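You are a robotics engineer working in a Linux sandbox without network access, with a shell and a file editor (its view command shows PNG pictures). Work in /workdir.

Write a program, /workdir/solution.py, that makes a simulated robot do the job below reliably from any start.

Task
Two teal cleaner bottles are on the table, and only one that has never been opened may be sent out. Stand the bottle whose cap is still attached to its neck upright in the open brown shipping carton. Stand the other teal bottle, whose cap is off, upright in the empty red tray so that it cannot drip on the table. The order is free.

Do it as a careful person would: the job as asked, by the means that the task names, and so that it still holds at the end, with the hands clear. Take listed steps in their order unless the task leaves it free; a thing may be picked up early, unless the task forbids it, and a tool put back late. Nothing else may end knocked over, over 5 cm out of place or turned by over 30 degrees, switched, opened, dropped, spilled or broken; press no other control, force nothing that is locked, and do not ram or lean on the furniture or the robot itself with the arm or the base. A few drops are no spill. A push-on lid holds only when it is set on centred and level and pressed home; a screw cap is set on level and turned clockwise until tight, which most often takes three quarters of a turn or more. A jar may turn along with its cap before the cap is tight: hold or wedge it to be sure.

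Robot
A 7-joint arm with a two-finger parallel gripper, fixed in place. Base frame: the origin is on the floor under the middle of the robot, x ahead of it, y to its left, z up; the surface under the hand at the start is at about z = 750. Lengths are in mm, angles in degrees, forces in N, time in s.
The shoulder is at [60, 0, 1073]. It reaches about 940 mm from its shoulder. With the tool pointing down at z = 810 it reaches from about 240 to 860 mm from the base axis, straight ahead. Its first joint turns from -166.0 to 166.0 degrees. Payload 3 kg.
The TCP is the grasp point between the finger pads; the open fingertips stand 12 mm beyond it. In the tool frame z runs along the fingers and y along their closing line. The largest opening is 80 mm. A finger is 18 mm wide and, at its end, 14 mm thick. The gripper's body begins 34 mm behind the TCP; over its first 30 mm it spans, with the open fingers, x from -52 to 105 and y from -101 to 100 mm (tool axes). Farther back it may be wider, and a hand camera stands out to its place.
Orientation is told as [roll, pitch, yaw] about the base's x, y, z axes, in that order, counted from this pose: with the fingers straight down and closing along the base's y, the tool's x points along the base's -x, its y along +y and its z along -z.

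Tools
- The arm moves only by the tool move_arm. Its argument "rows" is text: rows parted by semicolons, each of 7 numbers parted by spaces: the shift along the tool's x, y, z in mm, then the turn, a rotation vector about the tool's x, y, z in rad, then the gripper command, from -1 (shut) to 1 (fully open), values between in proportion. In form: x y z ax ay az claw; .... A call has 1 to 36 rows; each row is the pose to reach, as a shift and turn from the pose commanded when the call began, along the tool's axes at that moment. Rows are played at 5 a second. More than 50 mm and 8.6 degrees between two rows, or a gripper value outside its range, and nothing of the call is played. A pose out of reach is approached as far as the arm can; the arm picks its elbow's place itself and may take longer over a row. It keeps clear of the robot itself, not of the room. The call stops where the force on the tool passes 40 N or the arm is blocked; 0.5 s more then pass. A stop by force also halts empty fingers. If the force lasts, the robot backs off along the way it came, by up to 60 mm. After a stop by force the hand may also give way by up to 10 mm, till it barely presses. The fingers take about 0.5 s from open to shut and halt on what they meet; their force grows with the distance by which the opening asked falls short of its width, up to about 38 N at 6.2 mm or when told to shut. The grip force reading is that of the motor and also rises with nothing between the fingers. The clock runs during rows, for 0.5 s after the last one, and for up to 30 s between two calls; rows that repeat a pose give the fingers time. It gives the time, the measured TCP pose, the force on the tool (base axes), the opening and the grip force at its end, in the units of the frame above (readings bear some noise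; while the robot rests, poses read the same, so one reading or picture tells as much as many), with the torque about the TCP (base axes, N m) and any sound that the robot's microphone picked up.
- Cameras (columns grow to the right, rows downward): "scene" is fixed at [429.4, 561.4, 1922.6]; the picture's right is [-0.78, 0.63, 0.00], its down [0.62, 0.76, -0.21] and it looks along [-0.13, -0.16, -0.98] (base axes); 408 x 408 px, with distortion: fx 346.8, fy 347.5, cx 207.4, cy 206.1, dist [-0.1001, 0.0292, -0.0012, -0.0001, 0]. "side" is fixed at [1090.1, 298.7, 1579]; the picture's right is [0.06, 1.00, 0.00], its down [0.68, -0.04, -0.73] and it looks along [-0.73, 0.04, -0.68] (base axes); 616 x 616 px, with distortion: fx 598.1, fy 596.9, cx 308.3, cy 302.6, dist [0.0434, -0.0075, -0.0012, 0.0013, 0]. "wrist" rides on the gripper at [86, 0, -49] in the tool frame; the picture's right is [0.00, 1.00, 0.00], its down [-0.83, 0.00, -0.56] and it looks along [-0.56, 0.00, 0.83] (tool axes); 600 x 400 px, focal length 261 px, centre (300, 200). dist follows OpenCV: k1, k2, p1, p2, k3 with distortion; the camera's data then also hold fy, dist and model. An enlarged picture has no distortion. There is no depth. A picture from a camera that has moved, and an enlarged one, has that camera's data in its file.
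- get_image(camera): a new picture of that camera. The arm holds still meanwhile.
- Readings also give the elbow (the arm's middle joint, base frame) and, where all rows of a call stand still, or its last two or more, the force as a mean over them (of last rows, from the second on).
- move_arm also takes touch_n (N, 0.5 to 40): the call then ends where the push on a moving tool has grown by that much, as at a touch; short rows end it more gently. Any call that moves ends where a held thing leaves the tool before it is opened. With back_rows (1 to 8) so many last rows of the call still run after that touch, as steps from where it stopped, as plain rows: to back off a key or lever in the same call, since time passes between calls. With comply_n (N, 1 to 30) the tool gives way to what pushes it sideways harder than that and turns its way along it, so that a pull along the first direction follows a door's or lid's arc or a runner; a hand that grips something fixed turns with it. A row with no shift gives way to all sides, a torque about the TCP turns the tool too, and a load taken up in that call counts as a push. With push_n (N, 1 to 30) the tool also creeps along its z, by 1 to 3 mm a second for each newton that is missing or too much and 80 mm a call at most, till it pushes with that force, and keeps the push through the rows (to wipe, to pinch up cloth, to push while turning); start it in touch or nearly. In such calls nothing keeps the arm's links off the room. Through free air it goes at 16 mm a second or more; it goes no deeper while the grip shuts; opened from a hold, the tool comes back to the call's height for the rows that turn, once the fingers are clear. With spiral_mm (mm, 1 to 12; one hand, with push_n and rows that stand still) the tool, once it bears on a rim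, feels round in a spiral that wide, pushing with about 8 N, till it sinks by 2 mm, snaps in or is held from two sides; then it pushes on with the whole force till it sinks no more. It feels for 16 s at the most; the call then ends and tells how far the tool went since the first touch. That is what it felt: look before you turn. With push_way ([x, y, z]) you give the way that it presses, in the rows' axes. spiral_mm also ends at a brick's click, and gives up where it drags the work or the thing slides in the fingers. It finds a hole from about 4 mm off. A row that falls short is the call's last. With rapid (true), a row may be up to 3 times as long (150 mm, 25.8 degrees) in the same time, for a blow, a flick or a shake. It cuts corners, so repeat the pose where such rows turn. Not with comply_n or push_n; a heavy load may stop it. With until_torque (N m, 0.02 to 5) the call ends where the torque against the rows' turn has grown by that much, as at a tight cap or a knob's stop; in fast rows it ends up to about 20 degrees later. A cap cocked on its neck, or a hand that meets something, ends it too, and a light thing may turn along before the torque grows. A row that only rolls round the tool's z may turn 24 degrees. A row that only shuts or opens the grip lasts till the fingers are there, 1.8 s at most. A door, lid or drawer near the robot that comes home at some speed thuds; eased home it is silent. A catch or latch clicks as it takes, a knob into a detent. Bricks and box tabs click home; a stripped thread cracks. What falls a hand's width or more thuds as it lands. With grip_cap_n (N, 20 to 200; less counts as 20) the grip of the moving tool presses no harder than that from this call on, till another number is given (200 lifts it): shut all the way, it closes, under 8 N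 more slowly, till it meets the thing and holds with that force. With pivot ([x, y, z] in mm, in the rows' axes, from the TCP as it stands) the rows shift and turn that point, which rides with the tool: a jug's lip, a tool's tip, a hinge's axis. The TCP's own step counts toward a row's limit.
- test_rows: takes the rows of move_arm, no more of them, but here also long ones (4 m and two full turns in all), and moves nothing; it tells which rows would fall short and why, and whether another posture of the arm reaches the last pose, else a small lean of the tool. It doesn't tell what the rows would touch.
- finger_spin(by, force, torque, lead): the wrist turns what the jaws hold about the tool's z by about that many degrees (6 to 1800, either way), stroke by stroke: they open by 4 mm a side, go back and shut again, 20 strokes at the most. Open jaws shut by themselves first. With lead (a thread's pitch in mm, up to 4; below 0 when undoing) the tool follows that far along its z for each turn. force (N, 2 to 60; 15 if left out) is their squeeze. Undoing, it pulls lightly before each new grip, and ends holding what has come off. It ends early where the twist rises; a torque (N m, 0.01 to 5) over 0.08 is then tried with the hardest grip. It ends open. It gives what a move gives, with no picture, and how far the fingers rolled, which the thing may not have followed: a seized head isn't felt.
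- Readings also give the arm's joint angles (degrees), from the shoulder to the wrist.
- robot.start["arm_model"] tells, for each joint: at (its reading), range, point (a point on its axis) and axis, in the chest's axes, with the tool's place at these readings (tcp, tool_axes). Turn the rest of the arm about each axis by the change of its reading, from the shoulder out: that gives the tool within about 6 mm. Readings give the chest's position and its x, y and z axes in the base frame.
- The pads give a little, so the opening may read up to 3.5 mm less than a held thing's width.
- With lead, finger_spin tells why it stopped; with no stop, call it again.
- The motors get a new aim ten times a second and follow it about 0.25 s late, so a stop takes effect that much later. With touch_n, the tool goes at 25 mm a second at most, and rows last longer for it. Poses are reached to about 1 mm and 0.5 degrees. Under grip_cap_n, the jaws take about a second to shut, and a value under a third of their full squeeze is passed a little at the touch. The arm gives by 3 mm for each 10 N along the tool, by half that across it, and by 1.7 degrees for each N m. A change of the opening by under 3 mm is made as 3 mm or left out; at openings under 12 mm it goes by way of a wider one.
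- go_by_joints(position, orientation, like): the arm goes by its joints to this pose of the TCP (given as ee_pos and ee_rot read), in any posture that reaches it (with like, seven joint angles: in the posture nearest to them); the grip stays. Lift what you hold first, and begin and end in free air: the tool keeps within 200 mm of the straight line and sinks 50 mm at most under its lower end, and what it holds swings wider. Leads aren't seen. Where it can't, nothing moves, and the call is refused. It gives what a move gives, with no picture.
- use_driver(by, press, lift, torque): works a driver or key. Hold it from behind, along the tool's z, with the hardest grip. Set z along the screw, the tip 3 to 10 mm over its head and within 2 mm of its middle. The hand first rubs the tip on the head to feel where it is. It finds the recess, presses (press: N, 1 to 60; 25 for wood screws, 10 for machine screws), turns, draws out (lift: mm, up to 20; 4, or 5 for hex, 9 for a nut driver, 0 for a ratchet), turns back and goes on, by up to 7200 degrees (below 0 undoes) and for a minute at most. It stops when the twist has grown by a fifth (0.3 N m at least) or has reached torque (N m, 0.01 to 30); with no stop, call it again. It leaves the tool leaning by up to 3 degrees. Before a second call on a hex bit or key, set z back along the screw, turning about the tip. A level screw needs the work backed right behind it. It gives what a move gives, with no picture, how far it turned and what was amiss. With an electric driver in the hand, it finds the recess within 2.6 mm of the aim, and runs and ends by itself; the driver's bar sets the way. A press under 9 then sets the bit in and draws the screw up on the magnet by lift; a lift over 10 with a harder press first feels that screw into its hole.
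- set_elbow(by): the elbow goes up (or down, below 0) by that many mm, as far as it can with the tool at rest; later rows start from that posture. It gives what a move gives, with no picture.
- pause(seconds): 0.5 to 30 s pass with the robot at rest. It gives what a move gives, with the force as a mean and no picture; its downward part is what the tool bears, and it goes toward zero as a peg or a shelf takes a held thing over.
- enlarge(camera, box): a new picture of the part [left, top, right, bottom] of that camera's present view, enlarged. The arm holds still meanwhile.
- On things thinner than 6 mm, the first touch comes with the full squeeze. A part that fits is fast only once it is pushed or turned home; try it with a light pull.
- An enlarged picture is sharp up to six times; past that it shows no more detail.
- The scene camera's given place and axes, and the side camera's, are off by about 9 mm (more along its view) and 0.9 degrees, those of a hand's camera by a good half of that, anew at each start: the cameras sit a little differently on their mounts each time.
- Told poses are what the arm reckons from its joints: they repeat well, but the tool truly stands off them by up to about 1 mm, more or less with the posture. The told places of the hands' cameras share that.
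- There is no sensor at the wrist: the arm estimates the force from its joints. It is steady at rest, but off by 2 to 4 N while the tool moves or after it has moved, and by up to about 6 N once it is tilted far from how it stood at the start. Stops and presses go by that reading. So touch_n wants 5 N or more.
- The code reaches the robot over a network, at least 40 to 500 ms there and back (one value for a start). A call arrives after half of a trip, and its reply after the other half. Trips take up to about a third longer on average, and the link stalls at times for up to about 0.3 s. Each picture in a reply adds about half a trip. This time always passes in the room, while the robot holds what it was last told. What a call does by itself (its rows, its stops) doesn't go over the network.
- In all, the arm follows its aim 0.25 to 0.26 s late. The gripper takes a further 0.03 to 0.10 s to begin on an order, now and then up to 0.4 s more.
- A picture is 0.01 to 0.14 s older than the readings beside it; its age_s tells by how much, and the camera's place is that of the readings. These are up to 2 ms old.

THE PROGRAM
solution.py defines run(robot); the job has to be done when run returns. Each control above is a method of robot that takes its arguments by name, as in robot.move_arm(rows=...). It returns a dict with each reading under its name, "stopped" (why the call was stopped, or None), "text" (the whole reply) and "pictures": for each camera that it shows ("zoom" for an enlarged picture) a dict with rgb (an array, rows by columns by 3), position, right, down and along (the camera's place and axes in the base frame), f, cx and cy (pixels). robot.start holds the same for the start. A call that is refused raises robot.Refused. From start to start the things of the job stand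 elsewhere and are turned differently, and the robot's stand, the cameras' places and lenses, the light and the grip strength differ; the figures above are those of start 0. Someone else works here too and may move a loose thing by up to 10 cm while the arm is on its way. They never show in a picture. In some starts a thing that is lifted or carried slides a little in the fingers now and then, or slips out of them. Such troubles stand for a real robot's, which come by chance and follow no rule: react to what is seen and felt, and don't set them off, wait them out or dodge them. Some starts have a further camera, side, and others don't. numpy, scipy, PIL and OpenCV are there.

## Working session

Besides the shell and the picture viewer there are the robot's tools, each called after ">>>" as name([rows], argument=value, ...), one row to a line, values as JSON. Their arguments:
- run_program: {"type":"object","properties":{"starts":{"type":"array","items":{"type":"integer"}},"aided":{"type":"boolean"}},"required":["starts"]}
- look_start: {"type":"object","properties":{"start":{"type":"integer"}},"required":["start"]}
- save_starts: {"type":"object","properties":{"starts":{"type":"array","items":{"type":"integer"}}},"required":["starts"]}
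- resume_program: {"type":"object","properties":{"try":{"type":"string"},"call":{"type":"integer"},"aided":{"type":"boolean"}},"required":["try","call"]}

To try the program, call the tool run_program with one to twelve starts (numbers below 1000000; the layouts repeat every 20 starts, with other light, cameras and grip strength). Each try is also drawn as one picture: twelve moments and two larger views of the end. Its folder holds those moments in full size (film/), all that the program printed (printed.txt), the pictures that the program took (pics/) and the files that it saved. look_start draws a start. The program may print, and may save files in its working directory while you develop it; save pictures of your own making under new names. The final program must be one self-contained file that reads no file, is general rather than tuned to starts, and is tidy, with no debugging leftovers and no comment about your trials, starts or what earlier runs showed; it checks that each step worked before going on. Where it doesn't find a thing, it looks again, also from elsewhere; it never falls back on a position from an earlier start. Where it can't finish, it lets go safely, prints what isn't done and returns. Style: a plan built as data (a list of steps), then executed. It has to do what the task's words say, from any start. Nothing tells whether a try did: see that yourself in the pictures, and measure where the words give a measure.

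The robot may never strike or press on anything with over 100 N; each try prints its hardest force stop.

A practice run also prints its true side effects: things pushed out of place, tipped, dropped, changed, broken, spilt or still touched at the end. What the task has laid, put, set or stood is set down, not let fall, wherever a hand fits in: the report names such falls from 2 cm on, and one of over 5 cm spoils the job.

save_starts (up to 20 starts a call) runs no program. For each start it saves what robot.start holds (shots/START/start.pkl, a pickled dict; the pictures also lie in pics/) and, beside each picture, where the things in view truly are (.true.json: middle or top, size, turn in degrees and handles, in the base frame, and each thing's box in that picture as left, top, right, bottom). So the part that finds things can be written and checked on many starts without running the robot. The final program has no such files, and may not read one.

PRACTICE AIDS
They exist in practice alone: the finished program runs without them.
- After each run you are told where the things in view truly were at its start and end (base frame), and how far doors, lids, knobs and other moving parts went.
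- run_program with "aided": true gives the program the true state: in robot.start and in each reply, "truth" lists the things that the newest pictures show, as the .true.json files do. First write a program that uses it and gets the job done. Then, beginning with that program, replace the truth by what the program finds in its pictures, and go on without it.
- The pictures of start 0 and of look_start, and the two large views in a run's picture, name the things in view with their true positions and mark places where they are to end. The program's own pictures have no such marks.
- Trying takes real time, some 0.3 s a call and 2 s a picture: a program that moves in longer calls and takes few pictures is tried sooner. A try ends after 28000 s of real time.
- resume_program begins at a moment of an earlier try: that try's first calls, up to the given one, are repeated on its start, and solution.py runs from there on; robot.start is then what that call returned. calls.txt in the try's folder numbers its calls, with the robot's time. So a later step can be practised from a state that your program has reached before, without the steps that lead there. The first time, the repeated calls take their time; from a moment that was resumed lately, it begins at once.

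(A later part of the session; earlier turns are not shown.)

View /workdir/view/scene_a.png

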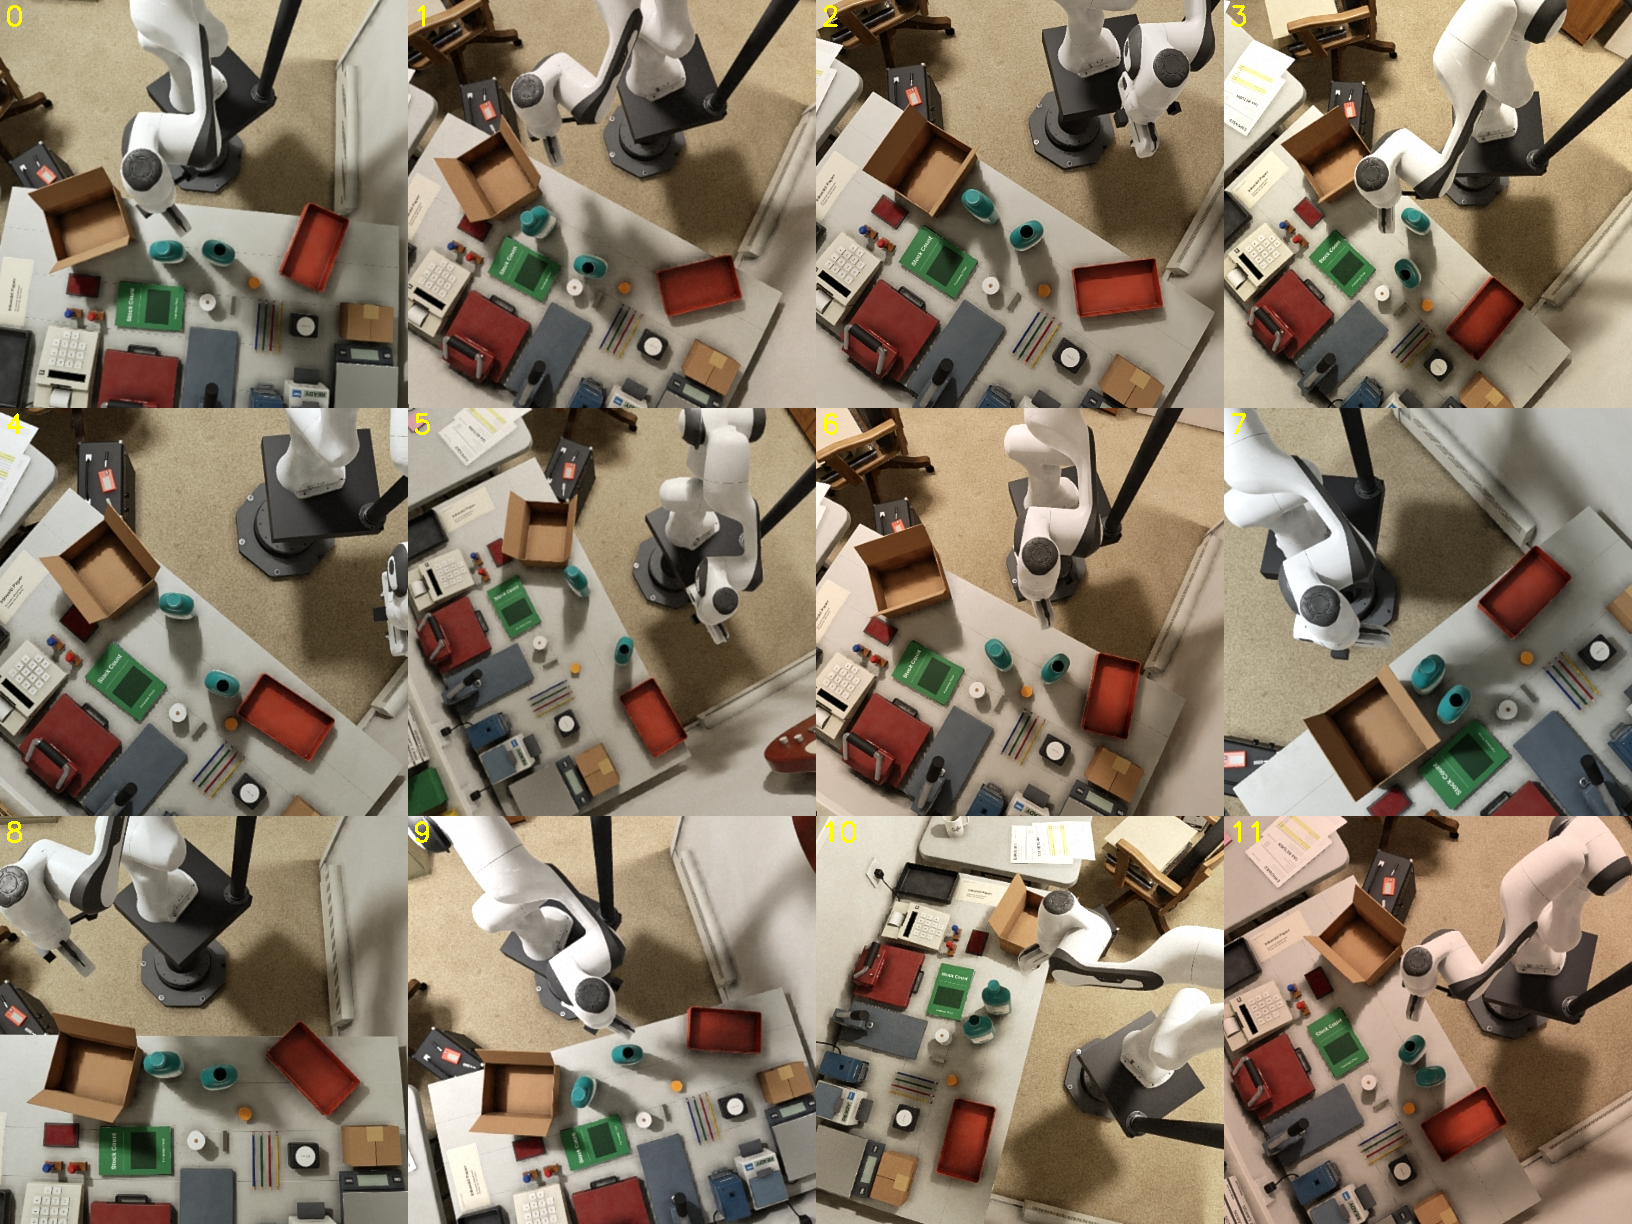

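View /workdir/view/scene_b.png

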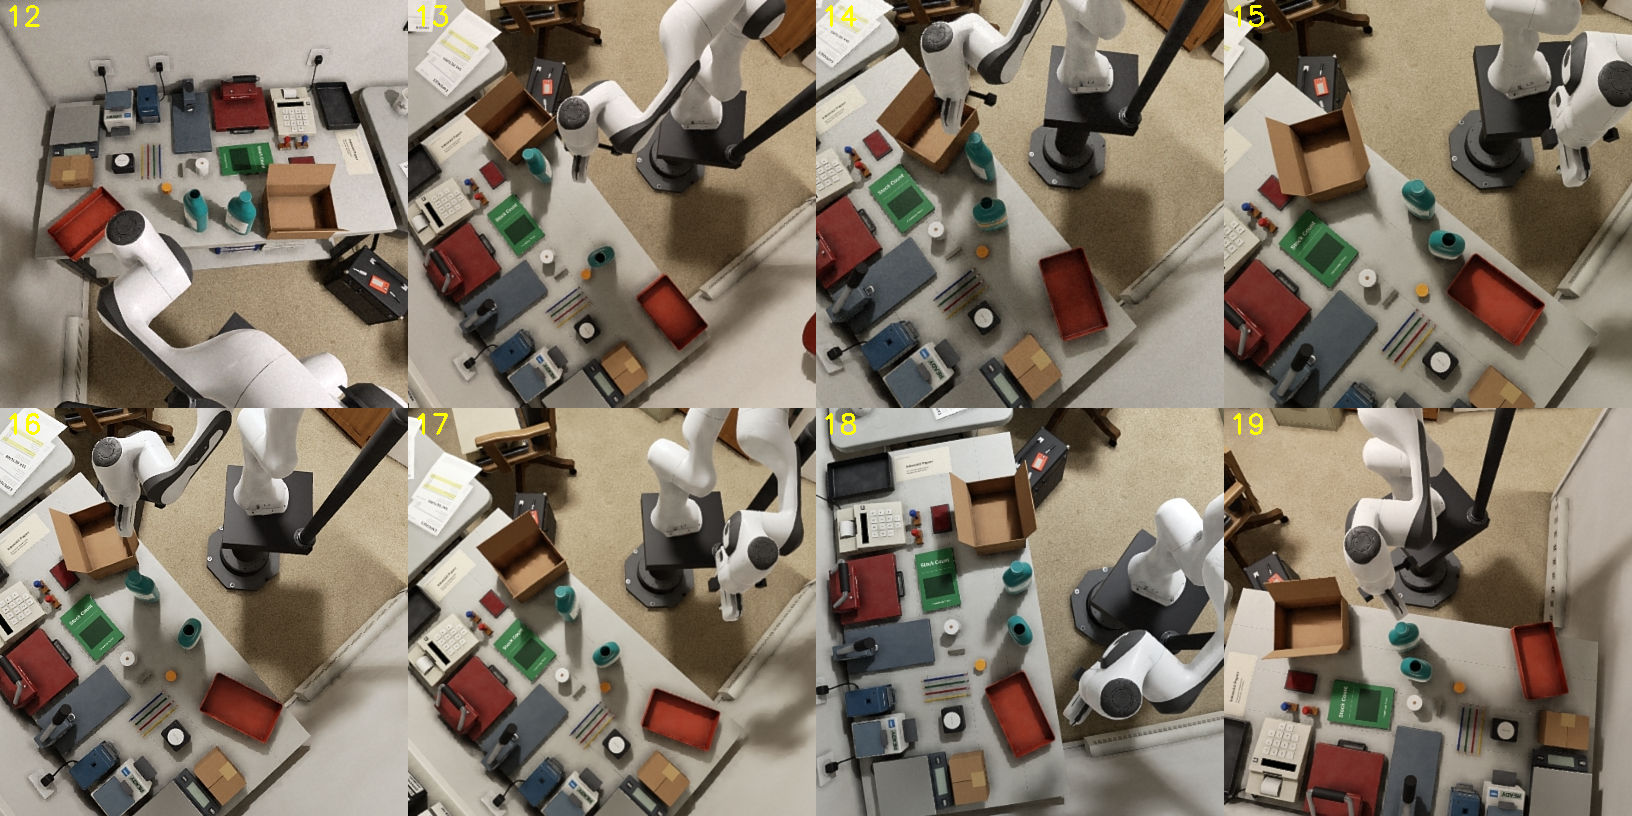

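View /workdir/view/side_a.png

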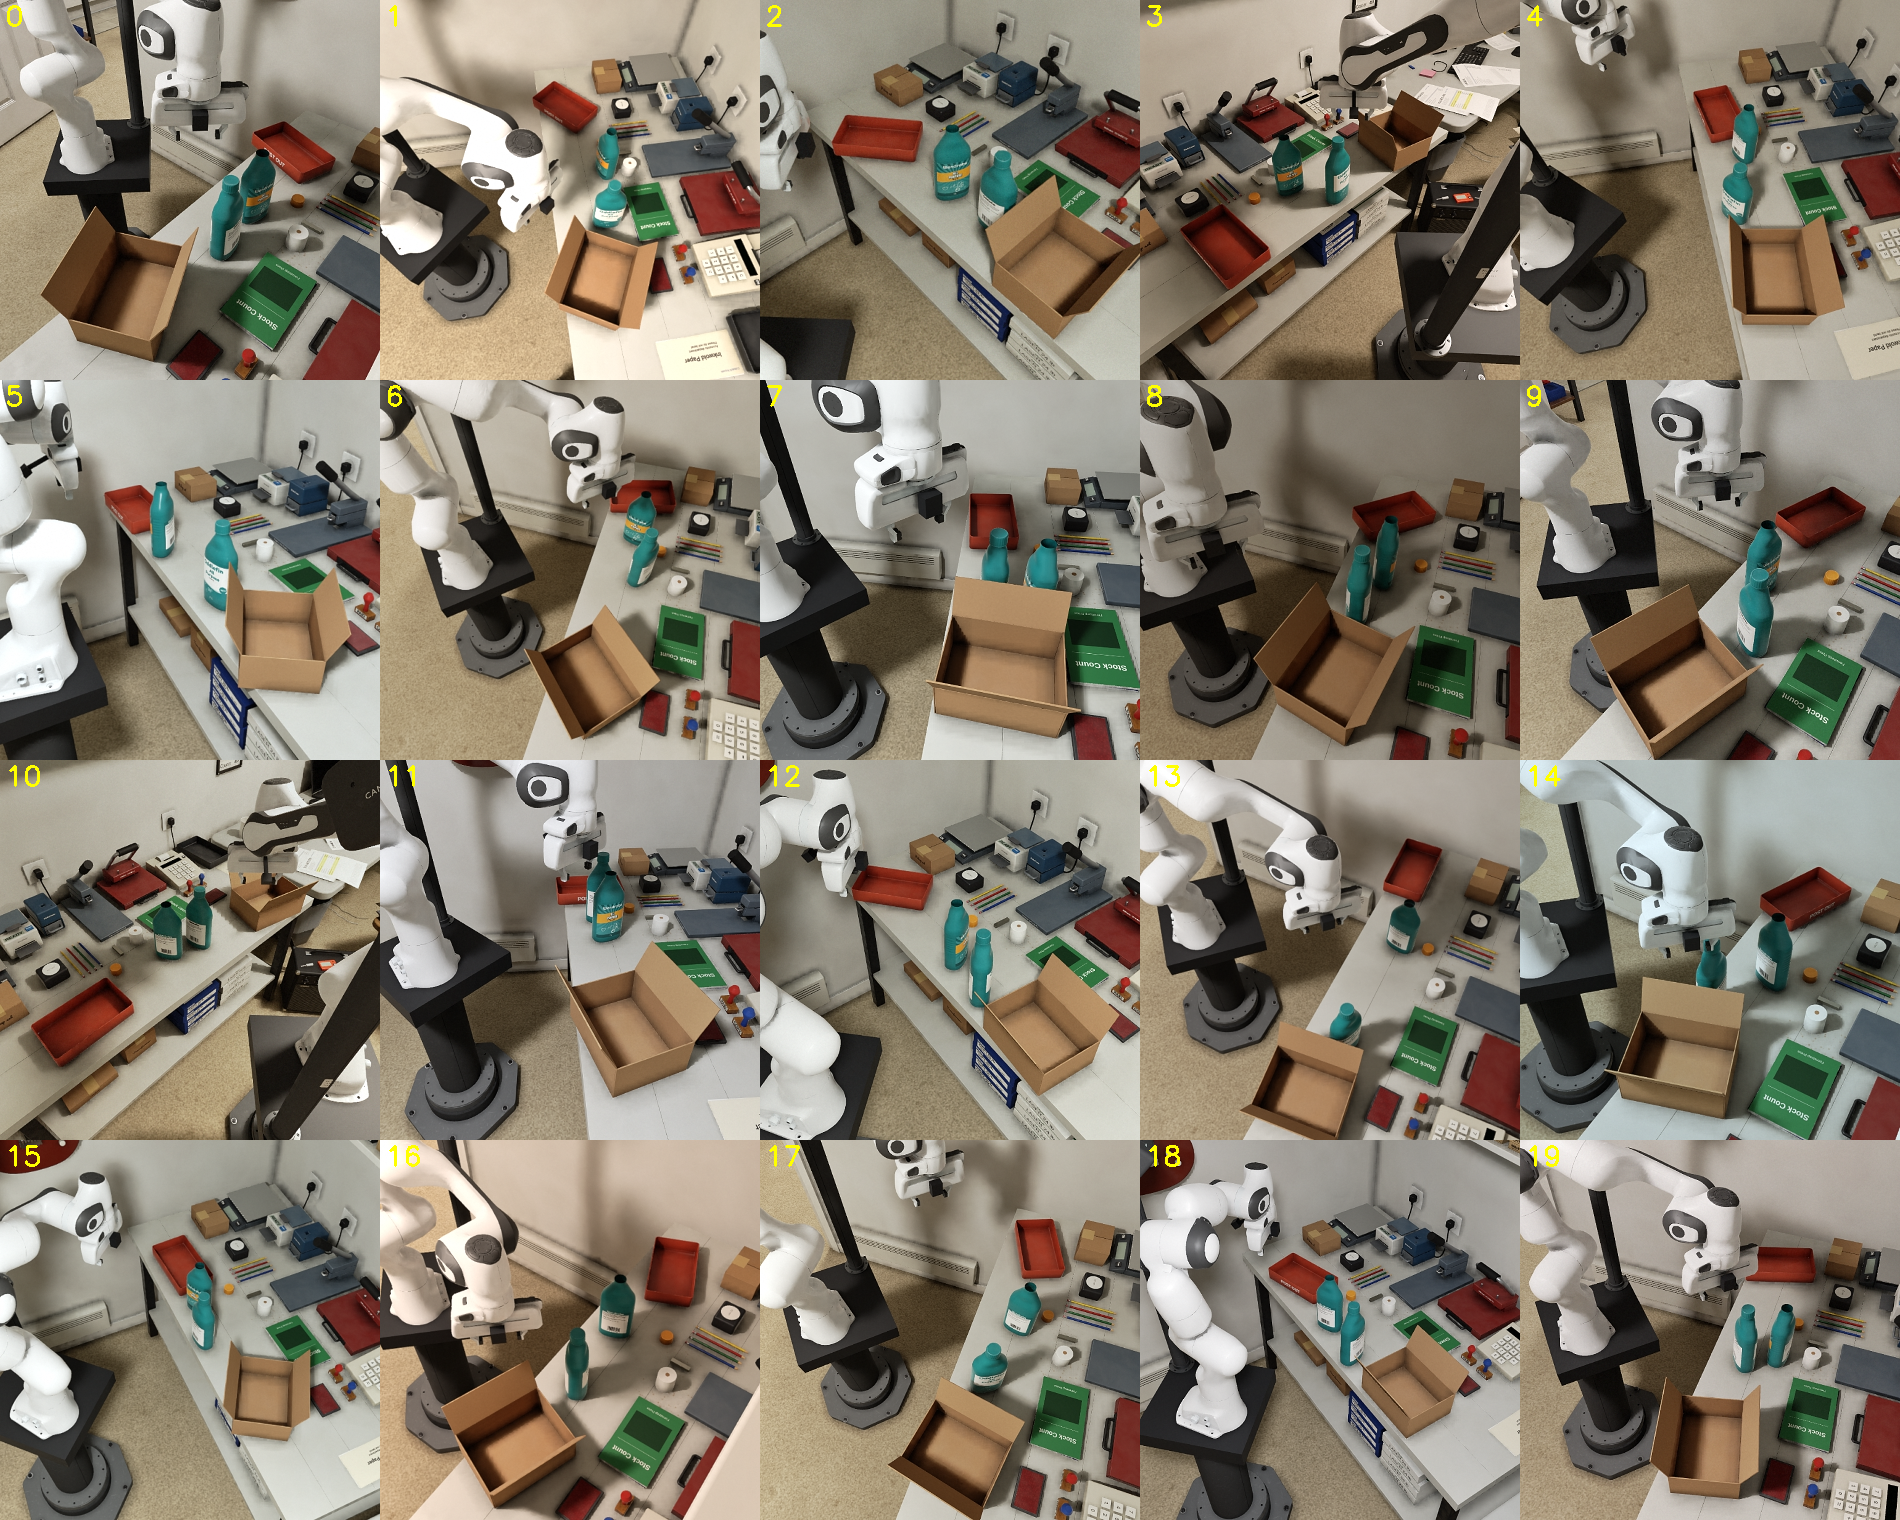

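View /workdir/view/wrist_a.png

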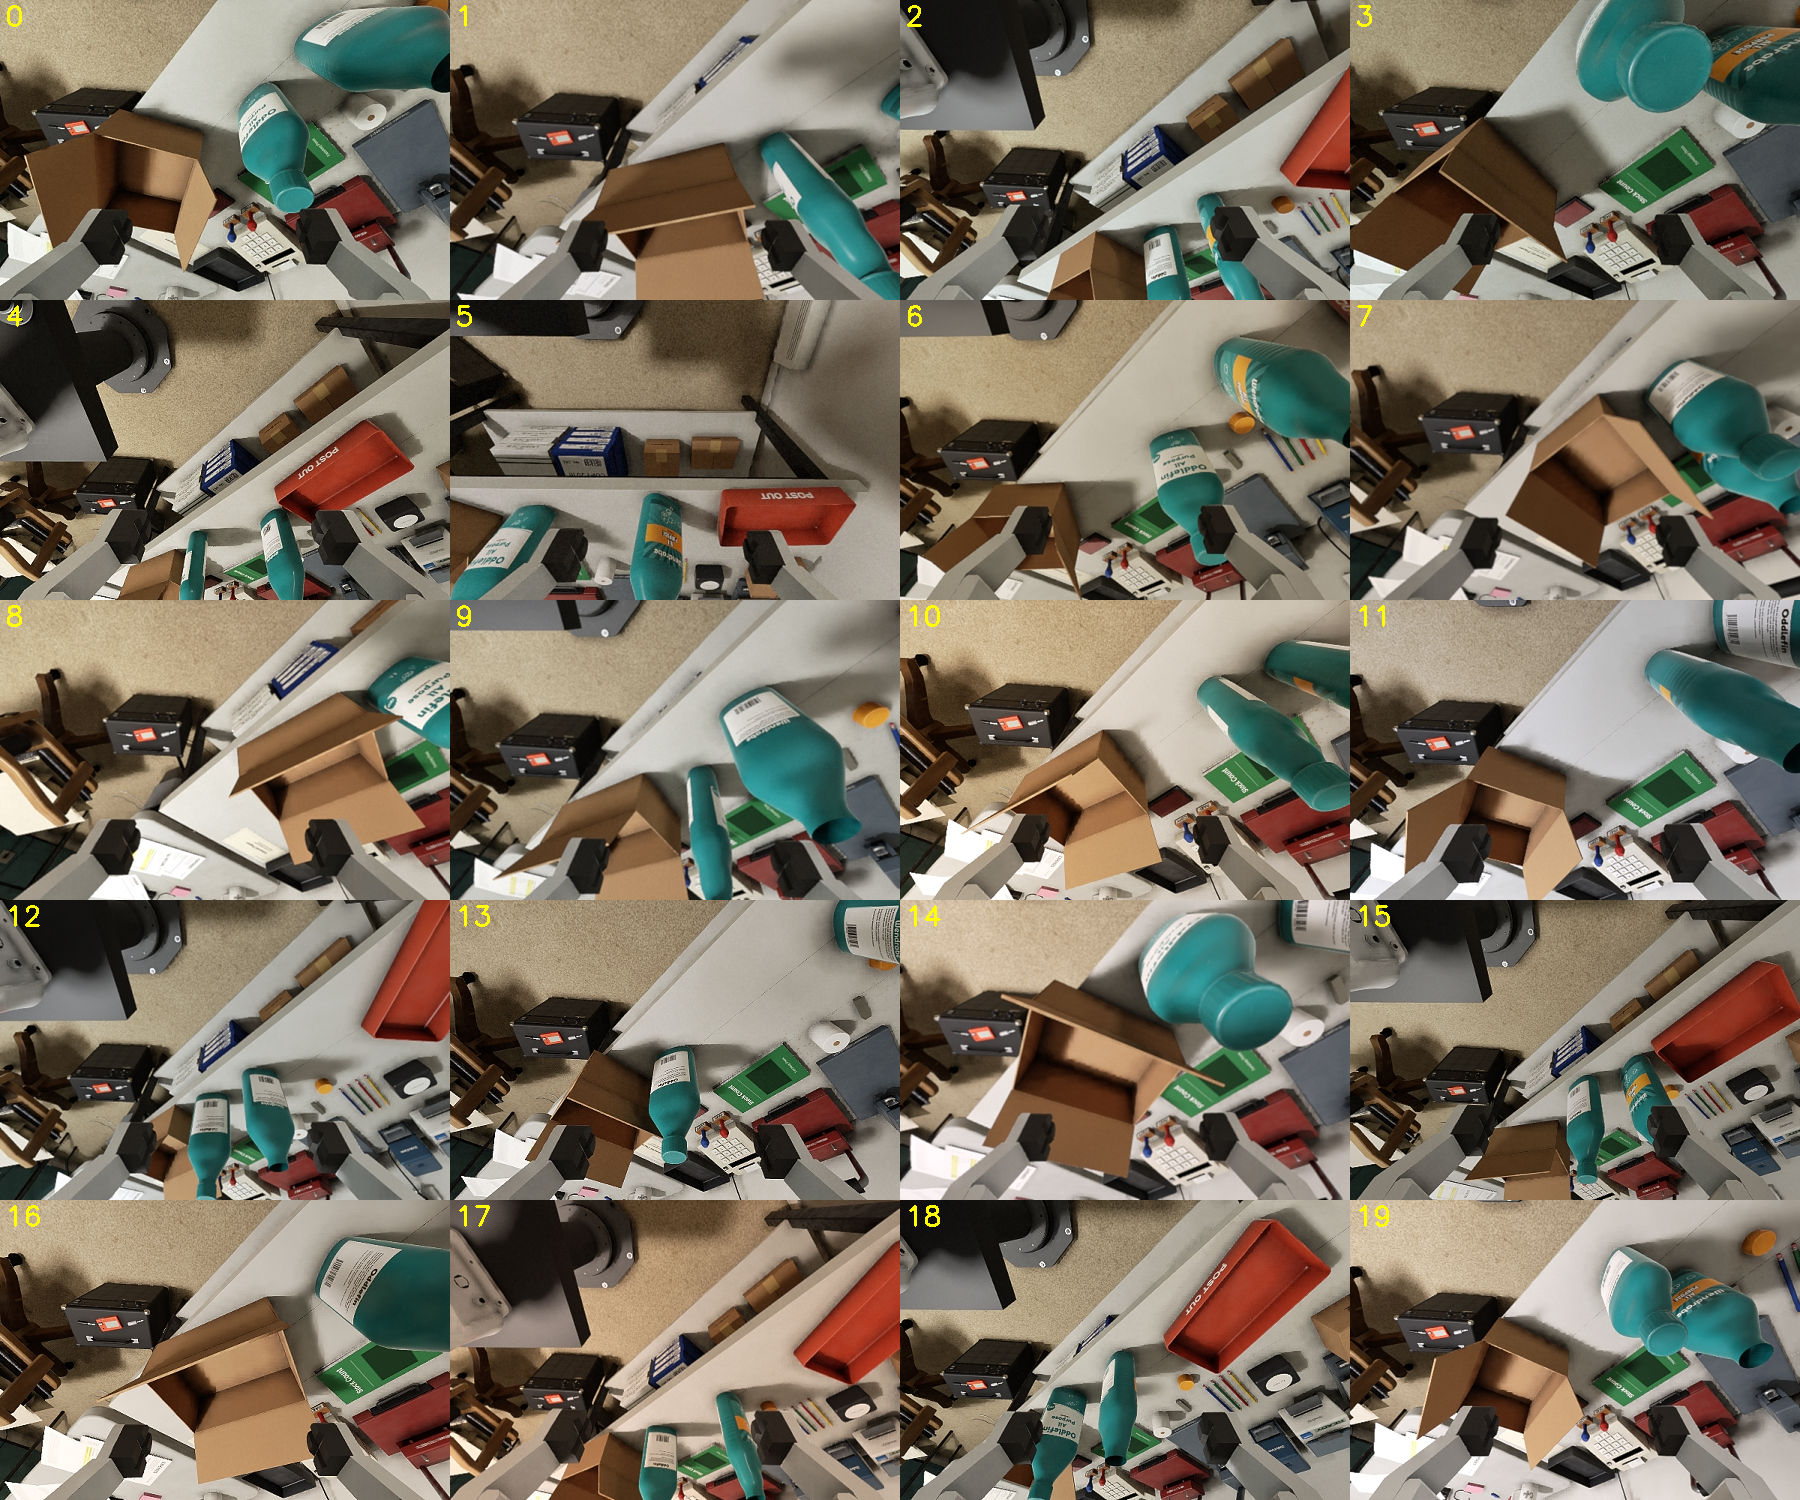

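```bash
mkdir -p /workdir/dev && cd /workdir/dev && cat > lib0.py <<'E'
import numpy as np, cv2, pickle, time
from scipy.spatial.transform import Rotation as Rot
R0=np.diag([-1.,1.,-1.])
def rot_of(e): return Rot.from_euler('xyz',e,degrees=True).as_matrix()@R0
def toolR(yaw,tilt=0.):
    # tilt>0: fingers lean along the yaw heading
    return Rot.from_euler('z',yaw,degrees=True).as_matrix()@Rot.from_euler('y',-tilt,degrees=True).as_matrix()@R0
class Arm:
    def __init__(s,robot):
        s.r=robot; s.last=robot.start; s.claw=1.
    def pose(s): return np.array(s.last['ee_pos'],float),rot_of(s.last['ee_rot'])
    def rows(s,p,R,step,turn):
        p0,Ra=s.pose()
        d=Ra.T@(np.asarray(p,float)-p0); w=Rot.from_matrix(Ra.T@R).as_rotvec()
        n=max(1,int(np.ceil(max(np.linalg.norm(d)/step,np.degrees(np.linalg.norm(w))/turn))))
        return d,w,n
    def go(s,p,R=None,step=40,turn=7,**kw):
        if R is None: R=s.pose()[1]
        while True:
            d,w,n=s.rows(p,R,step,turn)
            m=min(n,35)
            rows=[np.r_[d*k/n,w*k/n,s.claw] for k in range(1,m+1)]
            rows.append(rows[-1])
            s.last=s.r.move_arm(rows=';'.join(' '.join('%.4f'%v for v in r) for r in rows),**kw)
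            if m==n or s.last['stopped']: break
        s.show(); return s.last
    def grip(s,c,n=5,**kw):
        s.claw=c
        s.last=s.r.move_arm(rows=';'.join(['0 0 0 0 0 0 %.3f'%c]*n),**kw); s.show(); return s.last
    def show(s):
        l=s.last
        print(l['time_s'],l['ee_pos'],l['ee_rot'],'F',l['wrist_force'],'M',l['moment'],'w',l['width'],l['gripper_force'],l['stopped'],list(l.get('pictures',{})),l['joint angles'])
def truth(rep):
    return rep.get('truth')
E
cat > exp1.py <<'E'
def run(robot):
    a=Arm(robot)
    print(robot.start['truth'])
    r=robot.enlarge(camera='side',box=[320,230,470,430]); print(r['text'])
    p,R=a.pose()
    a.go([p[0],p[1],1150])
    print(a.last['text'])
    # side look at the two bottles
    a.go([330,400,1150],toolR(45,0))
    robot.get_image(camera='wrist')
    a.go([300,370,1080],toolR(45,30))
    robot.get_image(camera='wrist')
    a.go([330,400,1150],toolR(45,0))
    a.go([471,427,1100],toolR(-37,0))
    robot.get_image(camera='wrist')
    a.go([471,427,1020])
    robot.get_image(camera='wrist')
    a.go([471,427,974],step=15)
    robot.get_image(camera='wrist')
    a.grip(-1)
    robot.get_image(camera='wrist')
    a.go([471,427,1000],step=5)
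    r=robot.pause(seconds=1); print(r['text'])
    robot.get_image(camera='wrist')
    r=robot.enlarge(camera='side',box=[300,200,470,430])
    a.go([471,427,970],step=5,touch_n=6)
    print(a.last['text'])
    a.grip(1)
    a.go([471,427,1100])
    a.go([355,526,1100],toolR(-61+90,0))
    robot.get_image(camera='wrist')
    a.go([355,526,974],step=15)
    a.grip(-1)
    a.go([355,526,1000],step=5)
    r=robot.pause(seconds=1); print(r['text'])
    robot.get_image(camera='wrist')
    r=robot.enlarge(camera='side',box=[340,180,510,410])
    a.go([355,526,970],step=5,touch_n=6)
    a.grip(1)
    a.go([355,526,1100])
E
cat lib0.py exp1.py > ../solution.py
```

```text
(no output)
```

>>> run_program(starts=[0], aided=true)

```text
start 0: the program ran to its end; ended at 48 s after 33 calls; force stops 0; side effects: none; picture: runs/002_start0/film.png
truly, at the start (base frame, mm): cleaner bottle middle [471.0, 427.0, 874.0], turned -37.0 degrees; shipping carton top [620.0, 190.0, 752.0], turned 161.0 degrees; cleaner bottle middle [355.0, 526.0, 874.0], turned 119.0 degrees; outgoing post tray top [89.0, 710.0, 752.0], turned 26.0 degrees; lid middle [471.0, 427.0, 989.0], turned -37.0 degrees; shipping carton front flap middle [654.0, 291.0, 891.0], turned to 115.0 degrees (shut 0.0, open 130.0); shipping carton back flap middle [586.0, 89.0, 891.0], turned to 115.0 degrees (shut 0.0, open 130.0); shipping carton middle [620.0, 190.0, 800.0], turned 161.0 degrees; paper roll middle [474.0, 622.0, 778.0], turned -135.0 degrees; report middle [629.0, 516.0, 760.0], turned -133.0 degrees; report middle [629.0, 516.0, 753.0], turned -135.0 degrees
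truly, at the end (base frame, mm): cleaner bottle middle [470.0, 427.0, 874.0], turned -37.0 degrees; shipping carton top [620.0, 190.0, 752.0], turned 161.0 degrees; cleaner bottle middle [354.0, 526.0, 874.0], turned 119.0 degrees; outgoing post tray top [89.0, 710.0, 752.0], turned 26.0 degrees; lid middle [470.0, 427.0, 989.0], turned -37.0 degrees; paper roll middle [474.0, 622.0, 778.0], turned -135.0 degrees; lid middle [318.0, 672.0, 762.0], turned -135.0 degrees; staple strip middle [417.0, 686.0, 755.0], turned -45.0 degrees; shipping carton front flap middle [654.0, 291.0, 891.0], turned to 115.0 degrees (shut 0.0, open 130.0); pencil middle [400.0, 788.0, 753.0], turned -45.0 degrees; report middle [629.0, 516.0, 760.0], turned -133.0 degrees; heavy stapler lever middle [638.0, 829.0, 954.0], turned to -0.0 degrees (shut 0.0, open 32.0); report middle [629.0, 516.0, 753.0], turned -135.0 degrees; pencil middle [383.0, 805.0, 753.0], turned -45.0 degrees
truly, parts that move: shipping carton front flap turns from 0 (shut) to 130 (open) degrees: 115 at the start, 115 to 115 on the way, 115 at the end; shipping carton back flap turns from 0 (shut) to 130 (open) degrees: 115 at the start, 115 to 115 on the way, 115 at the end; heavy stapler lever turns from 0 (shut) to 32 (open) degrees: -0 at the start, -0 to -0 on the way, -0 at the end
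 as far along as the tool got [] [44.4, 12.2, 1.8, 114.6, -0.4, 53.1, 83.1]
time_s: 25.9
ee_pos: [471.0, 426.9, 993.3]
ee_rot: [0.1, 0.0, -36.7]
wrist_force: [0.2, 0.0, -0.2]
moment: [-0.02, 0.27, 0.43]
width: 38.6
gripper_force: 38.3
joint angles: [44.4, 12.2, 1.8, 114.6, -0.4, 53.1, 83.1]
elbow: [163.9, 105.0, 1363.9]
joints allow a turn about the tool's z of: [40.0, -300.0]
chest position: [-0.1, 0.0, 1072.8]
chest axes: [[1.0, 0.0, 0.0], [0.0, 1.0, 0.0], [0.0, 0.0, 1.0]]
stopped in row 3: the force on the tool changed by as much as was asked; the commanded pose now lies on the row's line, as far along as the tool got
27.9 [470.9, 426.9, 993.3] [0.1, 0.0, -36.7] F [0.3, 0.3, -0.4] M [0.0, 0.25, 0.42] w 80.0 0.0 None [] [44.4, 12.2, 1.8, 114.6, -0.4, 53.1, 83.1]
29.5 [470.4, 426.8, 1100.1] [0.1, 0.0, -36.7] F [1.4, 0.9, -1.3] M [-0.34, 0.17, 0.25] w 80.0 0.1 None [] [43.9, 6.5, 2.3, 106.0, -0.2, 67.5, 83.0]
32.5 [355.5, 526.5, 1099.6] [-0.2, -0.1, 28.9] F [0.2, -1.3, 1.2] M [0.09, 0.03, 0.18] w 80.0 0.1 None [] [48.7, 8.8, 12.8, 103.3, -2.3, 68.2, 33.4]
35.8 [354.7, 526.1, 974.1] [-0.2, -0.1, 28.8] F [0.8, -0.1, 1.1] M [-0.01, 0.21, 0.25] w 80.0 0.0 None [] [48.7, 15.8, 12.8, 113.1, -4.7, 51.7, 35.1]
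37.8 [354.9, 526.3, 977.7] [-0.2, -0.3, 28.8] F [-0.3, -1.6, 8.8] M [-0.21, 0.01, 0.29] w 37.2 36.7 None [] [48.7, 15.5, 12.8, 113.0, -4.7, 51.9, 35.2]
39.8 [355.0, 525.8, 996.5] [-0.2, -0.2, 28.8] F [0.3, -2.1, 0.0] M [0.22, 0.16, 0.14] w 37.2 37.5 None [] [48.5, 14.0, 13.0, 112.0, -4.2, 54.4, 34.8]
time_s: 41.5
ee_pos: [354.9, 525.8, 996.3]
ee_rot: [-0.2, -0.2, 28.8]
wrist_force: [0.2, -2.2, 0.0]
mean force: [0.22, -2.11, -0.03]
moment: [0.24, 0.15, 0.15]
width: 37.2
gripper_force: 36.7
joint angles: [48.5, 14.0, 13.0, 112.0, -4.2, 54.3, 34.8]
elbow: [149.0, 128.0, 1359.9]
chest position: [-0.1, 0.0, 1072.8]
chest axes: [[1.0, 0.0, 0.0], [0.0, 1.0, 0.0], [0.0, 0.0, 1.0]]
44.5 [355.7, 526.1, 977.7] [-0.2, -0.2, 28.7] F [-1.0, -1.2, -1.0] M [0.23, -0.32, 0.19] w 37.2 36.6 stopped in row 7: the force on the tool changed by as much as was asked; the commanded pose now lies on the row's line, as far along as the tool got [] [48.4, 15.5, 13.0, 112.9, -4.7, 52.0, 35.1]
46.5 [355.7, 526.2, 978.1] [-0.1, -0.3, 28.8] F [-1.5, -0.8, -0.6] M [0.2, -0.25, 0.12] w 80.0 0.0 None [] [48.4, 15.5, 13.0, 112.9, -4.7, 51.9, 35.1]
48.3 [354.7, 526.4, 1099.7] [-0.1, -0.3, 28.8] F [1.5, -1.3, -0.2] M [0.0, 0.14, 0.2] w 80.0 0.1 None [] [47.6, 8.6, 14.1, 103.6, -2.5, 67.9, 33.7]
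```

```bash
cd /workdir/runs/002_start0; ls . pics film; grep -v "^\[{" printed.txt | cut -c1-260 | head -70; cat calls.txt | cut -c1-100 | head -8
```

```text
.:
calls.txt
film
film.png
pics
printed.txt
solution.py

film:
00_0s.png
01_7s.png
02_12s.png
03_12s.png
04_19s.png
05_24s.png
06_30s.png
07_36s.png
08_42s.png
09_42s.png
10_48s.png
11_48s.png

pics:
000_scene.json
000_scene.png
000_side.json
000_side.png
000_wrist.json
000_wrist.png
001_zoom.json
001_zoom.png
004_wrist.json
004_wrist.png
007_wrist.json
007_wrist.png
011_wrist.json
011_wrist.png
013_wrist.json
013_wrist.png
015_wrist.json
015_wrist.png
018_wrist.json
018_wrist.png
021_wrist.json
021_wrist.png
022_zoom.json
022_zoom.png
029_wrist.json
029_wrist.png
036_wrist.json
036_wrist.png
037_zoom.json
037_zoom.png
3.08 times; it has an f, cx and cy of its own
1.7 [403.4, 354.0, 1150.3] [0.1, 0.0, -0.2] F [0.0, 0.1, 0.3] M [-0.21, -0.05, 0.19] w 80.0 0.1 None [] [45.3, -12.1, 0.5, 120.4, 0.1, 71.6, 45.9]
time_s: 1.7
ee_pos: [403.4, 354.0, 1150.3]
ee_rot: [0.1, 0.0, -0.2]
wrist_force: [0.0, 0.1, 0.3]
moment: [-0.21, -0.05, 0.19]
width: 80.0
gripper_force: 0.1
joint angles: [45.3, -12.1, 0.5, 120.4, 0.1, 71.6, 45.9]
elbow: [70.1, 10.9, 1399.1]
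joints allow a turn about the tool's z of: [70.0, -260.0]
chest position: [-0.1, 0.0, 1072.8]
chest axes: [[1.0, 0.0, 0.0], [0.0, 1.0, 0.0], [0.0, 0.0, 1.0]]
4.2 [329.6, 400.4, 1149.6] [-0.1, -0.1, 44.9] F [0.5, -1.0, 0.0] M [0.04, -0.22, 0.17] w 80.0 0.0 None [] [52.4, -14.0, 3.3, 122.4, 0.7, 71.5, 10.6]
6.6 [300.5, 369.2, 1080.7] [0.2, -29.8, 45.0] F [-1.2, -0.4, 1.0] M [-0.1, -0.14, 0.13] w 80.0 0.0 None [] [51.2, -31.2, 6.6, 158.4, -6.8, 23.5, 18.2]
9.0 [329.3, 400.4, 1150.0] [-0.1, 0.0, 44.8] F [1.7, -1.0, 1.2] M [0.0, 0.06, 0.18] w 80.0 0.2 None [] [53.5, -13.9, 2.3, 122.3, 0.5, 71.7, 10.8]
12.4 [471.4, 427.8, 1099.7] [-0.2, 0.0, -36.8] F [-0.5, 1.2, 0.7] M [-0.22, 0.13, 0.07] w 80.0 0.1 None [] [45.1, 6.9, 1.1, 105.5, -0.1, 67.8, 83.0]
14.3 [471.1, 427.5, 1020.0] [0.1, 0.0, -36.7] F [0.4, -0.8, 2.3] M [0.01, 0.02, 0.3] w 80.0 0.0 None [] [44.7, 10.5, 1.5, 112.8, -0.3, 56.6, 83.0]
16.5 [471.4, 426.5, 974.3] [0.1, 0.0, -36.7] F [0.9, -0.7, -1.3] M [-0.07, 0.06, 0.05] w 80.0 0.1 None [] [44.5, 13.7, 1.6, 115.6, -0.4, 50.5, 83.0]
19.2 [471.4, 426.7, 974.3] [0.1, 0.0, -36.7] F [1.4, -0.6, -1.1] M [-0.06, 0.11, 0.05] w 38.8 37.7 None [] [44.5, 13.7, 1.6, 115.6, -0.5, 50.6, 83.1]
21.8 [471.2, 427.3, 999.2] [0.1, 0.0, -36.7] F [1.0, 1.1, -1.7] M [0.07, 0.21, 0.25] w 38.6 37.6 None [] [44.4, 11.8, 1.8, 114.2, -0.4, 53.8, 83.1]
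time_s: 23.6
ee_pos: [471.2, 427.3, 999.1]
ee_rot: [0.1, 0.0, -36.7]
wrist_force: [1.0, 1.2, -1.7]
mean force: [1.0, 1.13, -1.68]
moment: [0.07, 0.22, 0.25]
width: 38.6
gripper_force: 38.0
joint angles: [44.4, 11.9, 1.8, 114.2, -0.4, 53.8, 83.1]
elbow: [162.0, 103.9, 1365.1]
chest position: [-0.1, 0.0, 1072.8]
chest axes: [[1.0, 0.0, 0.0], [0.0, 1.0, 0.0], [0.0, 0.0, 1.0]]
25.9 [471.0, 426.9, 993.3] [0.1, 0.0, -36.7] F [0.2, 0.0, -0.2] M [-0.02, 0.27, 0.43] w 38.6 38.3 stopped in row 3: the force on the tool changed by as much as was asked; the commanded pose now lies on the row's line, as far along as the tool got [] [44.4, 12.
time_s: 25.9
ee_pos: [471.0, 426.9, 993.3]
ee_rot: [0.1, 0.0, -36.7]
wrist_force: [0.2, 0.0, -0.2]
moment: [-0.02, 0.27, 0.43]
width: 38.6
gripper_force: 38.3
joint angles: [44.4, 12.2, 1.8, 114.6, -0.4, 53.1, 83.1]
elbow: [163.9, 105.0, 1363.9]
joints allow a turn about the tool's z of: [40.0, -300.0]
chest position: [-0.1, 0.0, 1072.8]
chest axes: [[1.0, 0.0, 0.0], [0.0, 1.0, 0.0], [0.0, 0.0, 1.0]]
stopped in row 3: the force on the tool changed by as much as was asked; the commanded pose now lies on the row's line, as far along as the tool got
27.9 [470.9, 426.9, 993.3] [0.1, 0.0, -36.7] F [0.3, 0.3, -0.4] M [0.0, 0.25, 0.42] w 80.0 0.0 None [] [44.4, 12.2, 1.8, 114.6, -0.4, 53.1, 83.1]
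29.5 [470.4, 426.8, 1100.1] [0.1, 0.0, -36.7] F [1.4, 0.9, -1.3] M [-0.34, 0.17, 0.25] w 80.0 0.1 None [] [43.9, 6.5, 2.3, 106.0, -0.2, 67.5, 83.0]
32.5 [355.5, 526.5, 1099.6] [-0.2, -0.1, 28.9] F [0.2, -1.3, 1.2] M [0.09, 0.03, 0.18] w 80.0 0.1 None [] [48.7, 8.8, 12.8, 103.3, -2.3, 68.2, 33.4]
35.8 [354.7, 526.1, 974.1] [-0.2, -0.1, 28.8] F [0.8, -0.1, 1.1] M [-0.01, 0.21, 0.25] w 80.0 0.0 None [] [48.7, 15.8, 12.8, 113.1, -4.7, 51.7, 35.1]
37.8 [354.9, 526.3, 977.7] [-0.2, -0.3, 28.8] F [-0.3, -1.6, 8.8] M [-0.21, 0.01, 0.29] w 37.2 36.7 None [] [48.7, 15.5, 12.8, 113.0, -4.7, 51.9, 35.2]
39.8 [355.0, 525.8, 996.5] [-0.2, -0.2, 28.8] F [0.3, -2.1, 0.0] M [0.22, 0.16, 0.14] w 37.2 37.5 None [] [48.5, 14.0, 13.0, 112.0, -4.2, 54.4, 34.8]
time_s: 41.5
ee_pos: [354.9, 525.8, 996.3]
ee_rot: [-0.2, -0.2, 28.8]
wrist_force: [0.2, -2.2, 0.0]
mean force: [0.22, -2.11, -0.03]
moment: [0.24, 0.15, 0.15]
width: 37.2
gripper_force: 36.7
joint angles: [48.5, 14.0, 13.0, 112.0, -4.2, 54.3, 34.8]
elbow: [149.0, 128.0, 1359.9]
chest position: [-0.1, 0.0, 1072.8]
chest axes: [[1.0, 0.0, 0.0], [0.0, 1.0, 0.0], [0.0, 0.0, 1.0]]
44.5 [355.7, 526.1, 977.7] [-0.2, -0.2, 28.7] F [-1.0, -1.2, -1.0] M [0.23, -0.32, 0.19] w 37.2 36.6 stopped in row 7: the force on the tool changed by as much as was asked; the commanded pose now lies on the row's line, as far along as the tool got [] [48.4, 
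46.5 [355.7, 526.2, 978.1] [-0.1, -0.3, 28.8] F [-1.5, -0.8, -0.6] M [0.2, -0.25, 0.12] w 80.0 0.0 None [] [48.4, 15.5, 13.0, 112.9, -4.7, 51.9, 35.1]
48.3 [354.7, 526.4, 1099.7] [-0.1, -0.3, 28.8] F [1.5, -1.3, -0.2] M [0.0, 0.14, 0.2] w 80.0 0.1 None [] [47.6, 8.6, 14.1, 103.6, -2.5, 67.9, 33.7]
1 0.2 s enlarge
2 1.7 s move_arm
3 4.2 s move_arm
4 4.4 s get_image
5 6.6 s move_arm
6 6.9 s get_image
7 9.0 s move_arm
8 12.4 s move_arm
```

View /workdir/runs/002_start0/film.png

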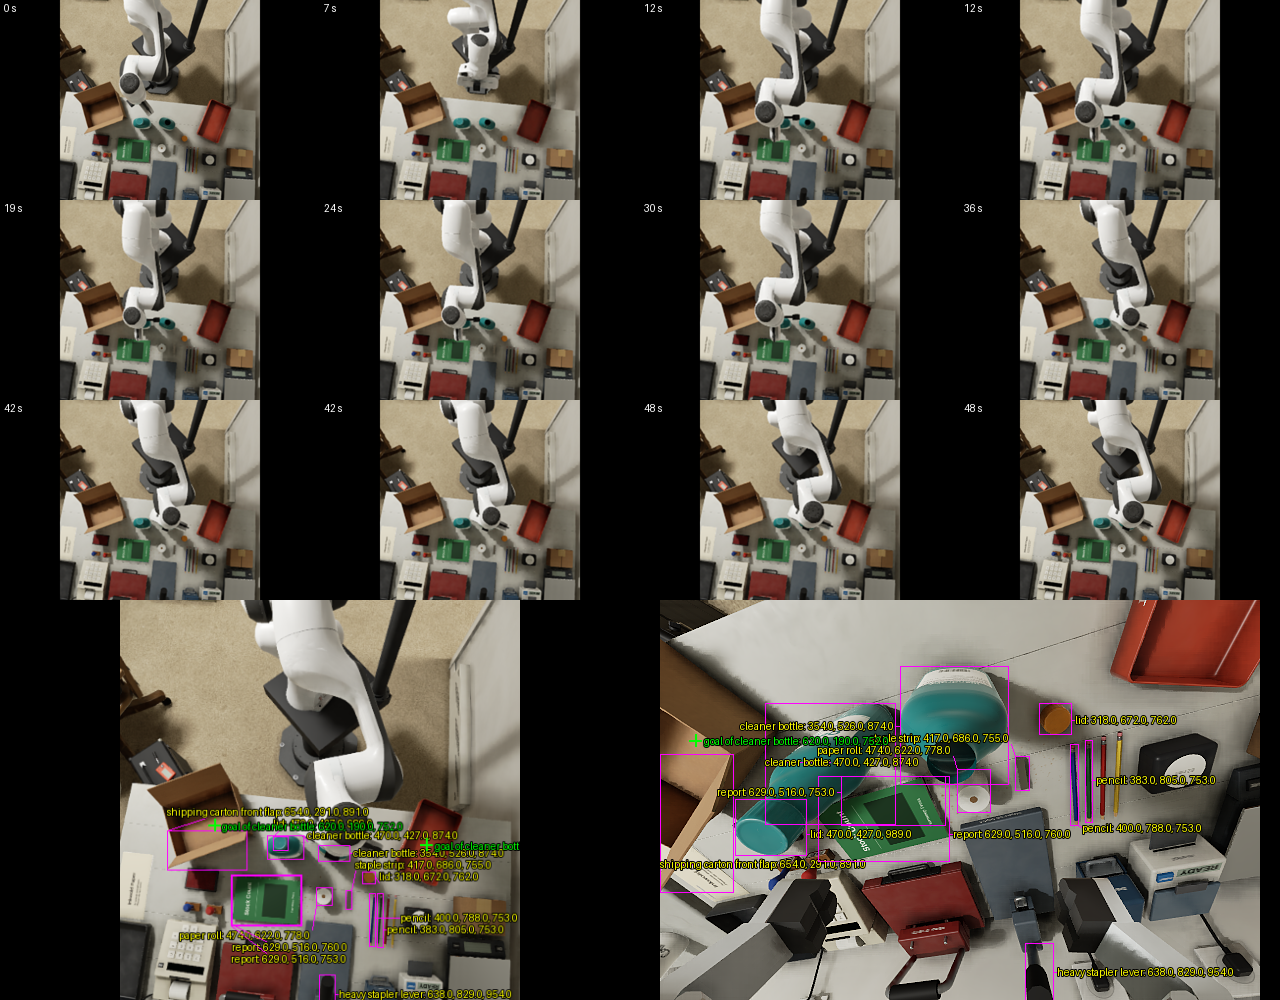

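```bash
cd /workdir/runs/002_start0/pics; cat > /tmp/tile.py <<'E'
import sys,cv2,numpy as np
out=sys.argv[1]; cols=int(sys.argv[2]); w=int(sys.argv[3])
ims=[]
for f in sys.argv[4:]:
    im=cv2.imread(f)
    im=cv2.resize(im,(w,int(w*im.shape[0]/im.shape[1])),interpolation=cv2.INTER_AREA if w<im.shape[1] else cv2.INTER_CUBIC)
    cv2.putText(im,'/'.join(f.split('/')[-3:]).replace('/pics','').replace('.png','')[-30:],(5,18),0,0.55,(0,255,255),2)
    ims.append(im)
while len(ims)%cols: ims.append(np.zeros_like(ims[0]))
rows=[]
for r in range(0,len(ims),cols):
    h=max(i.shape[0] for i in ims[r:r+cols])
    rows.append(np.hstack([np.pad(i,((0,h-i.shape[0]),(0,0),(0,0))) for i in ims[r:r+cols]]))
cv2.imwrite(out,np.vstack(rows))
E
python3 /tmp/tile.py /workdir/view/a.png 3 560 001_zoom.png 022_zoom.png 037_zoom.png 004_wrist.png 007_wrist.png 011_wrist.png 013_wrist.png 021_wrist.png 036_wrist.png; cat 001_zoom.json
```

```text
{"position": [1090.1, 298.7, 1579.0], "right": [0.0594, 0.9982, 0.0], "down": [0.679, -0.0404, -0.733], "along": [-0.7317, 0.0436, -0.6802], "f": 1840.7, "cx": 42.1, "cy": 223.6, "age_s": 0.02}
```

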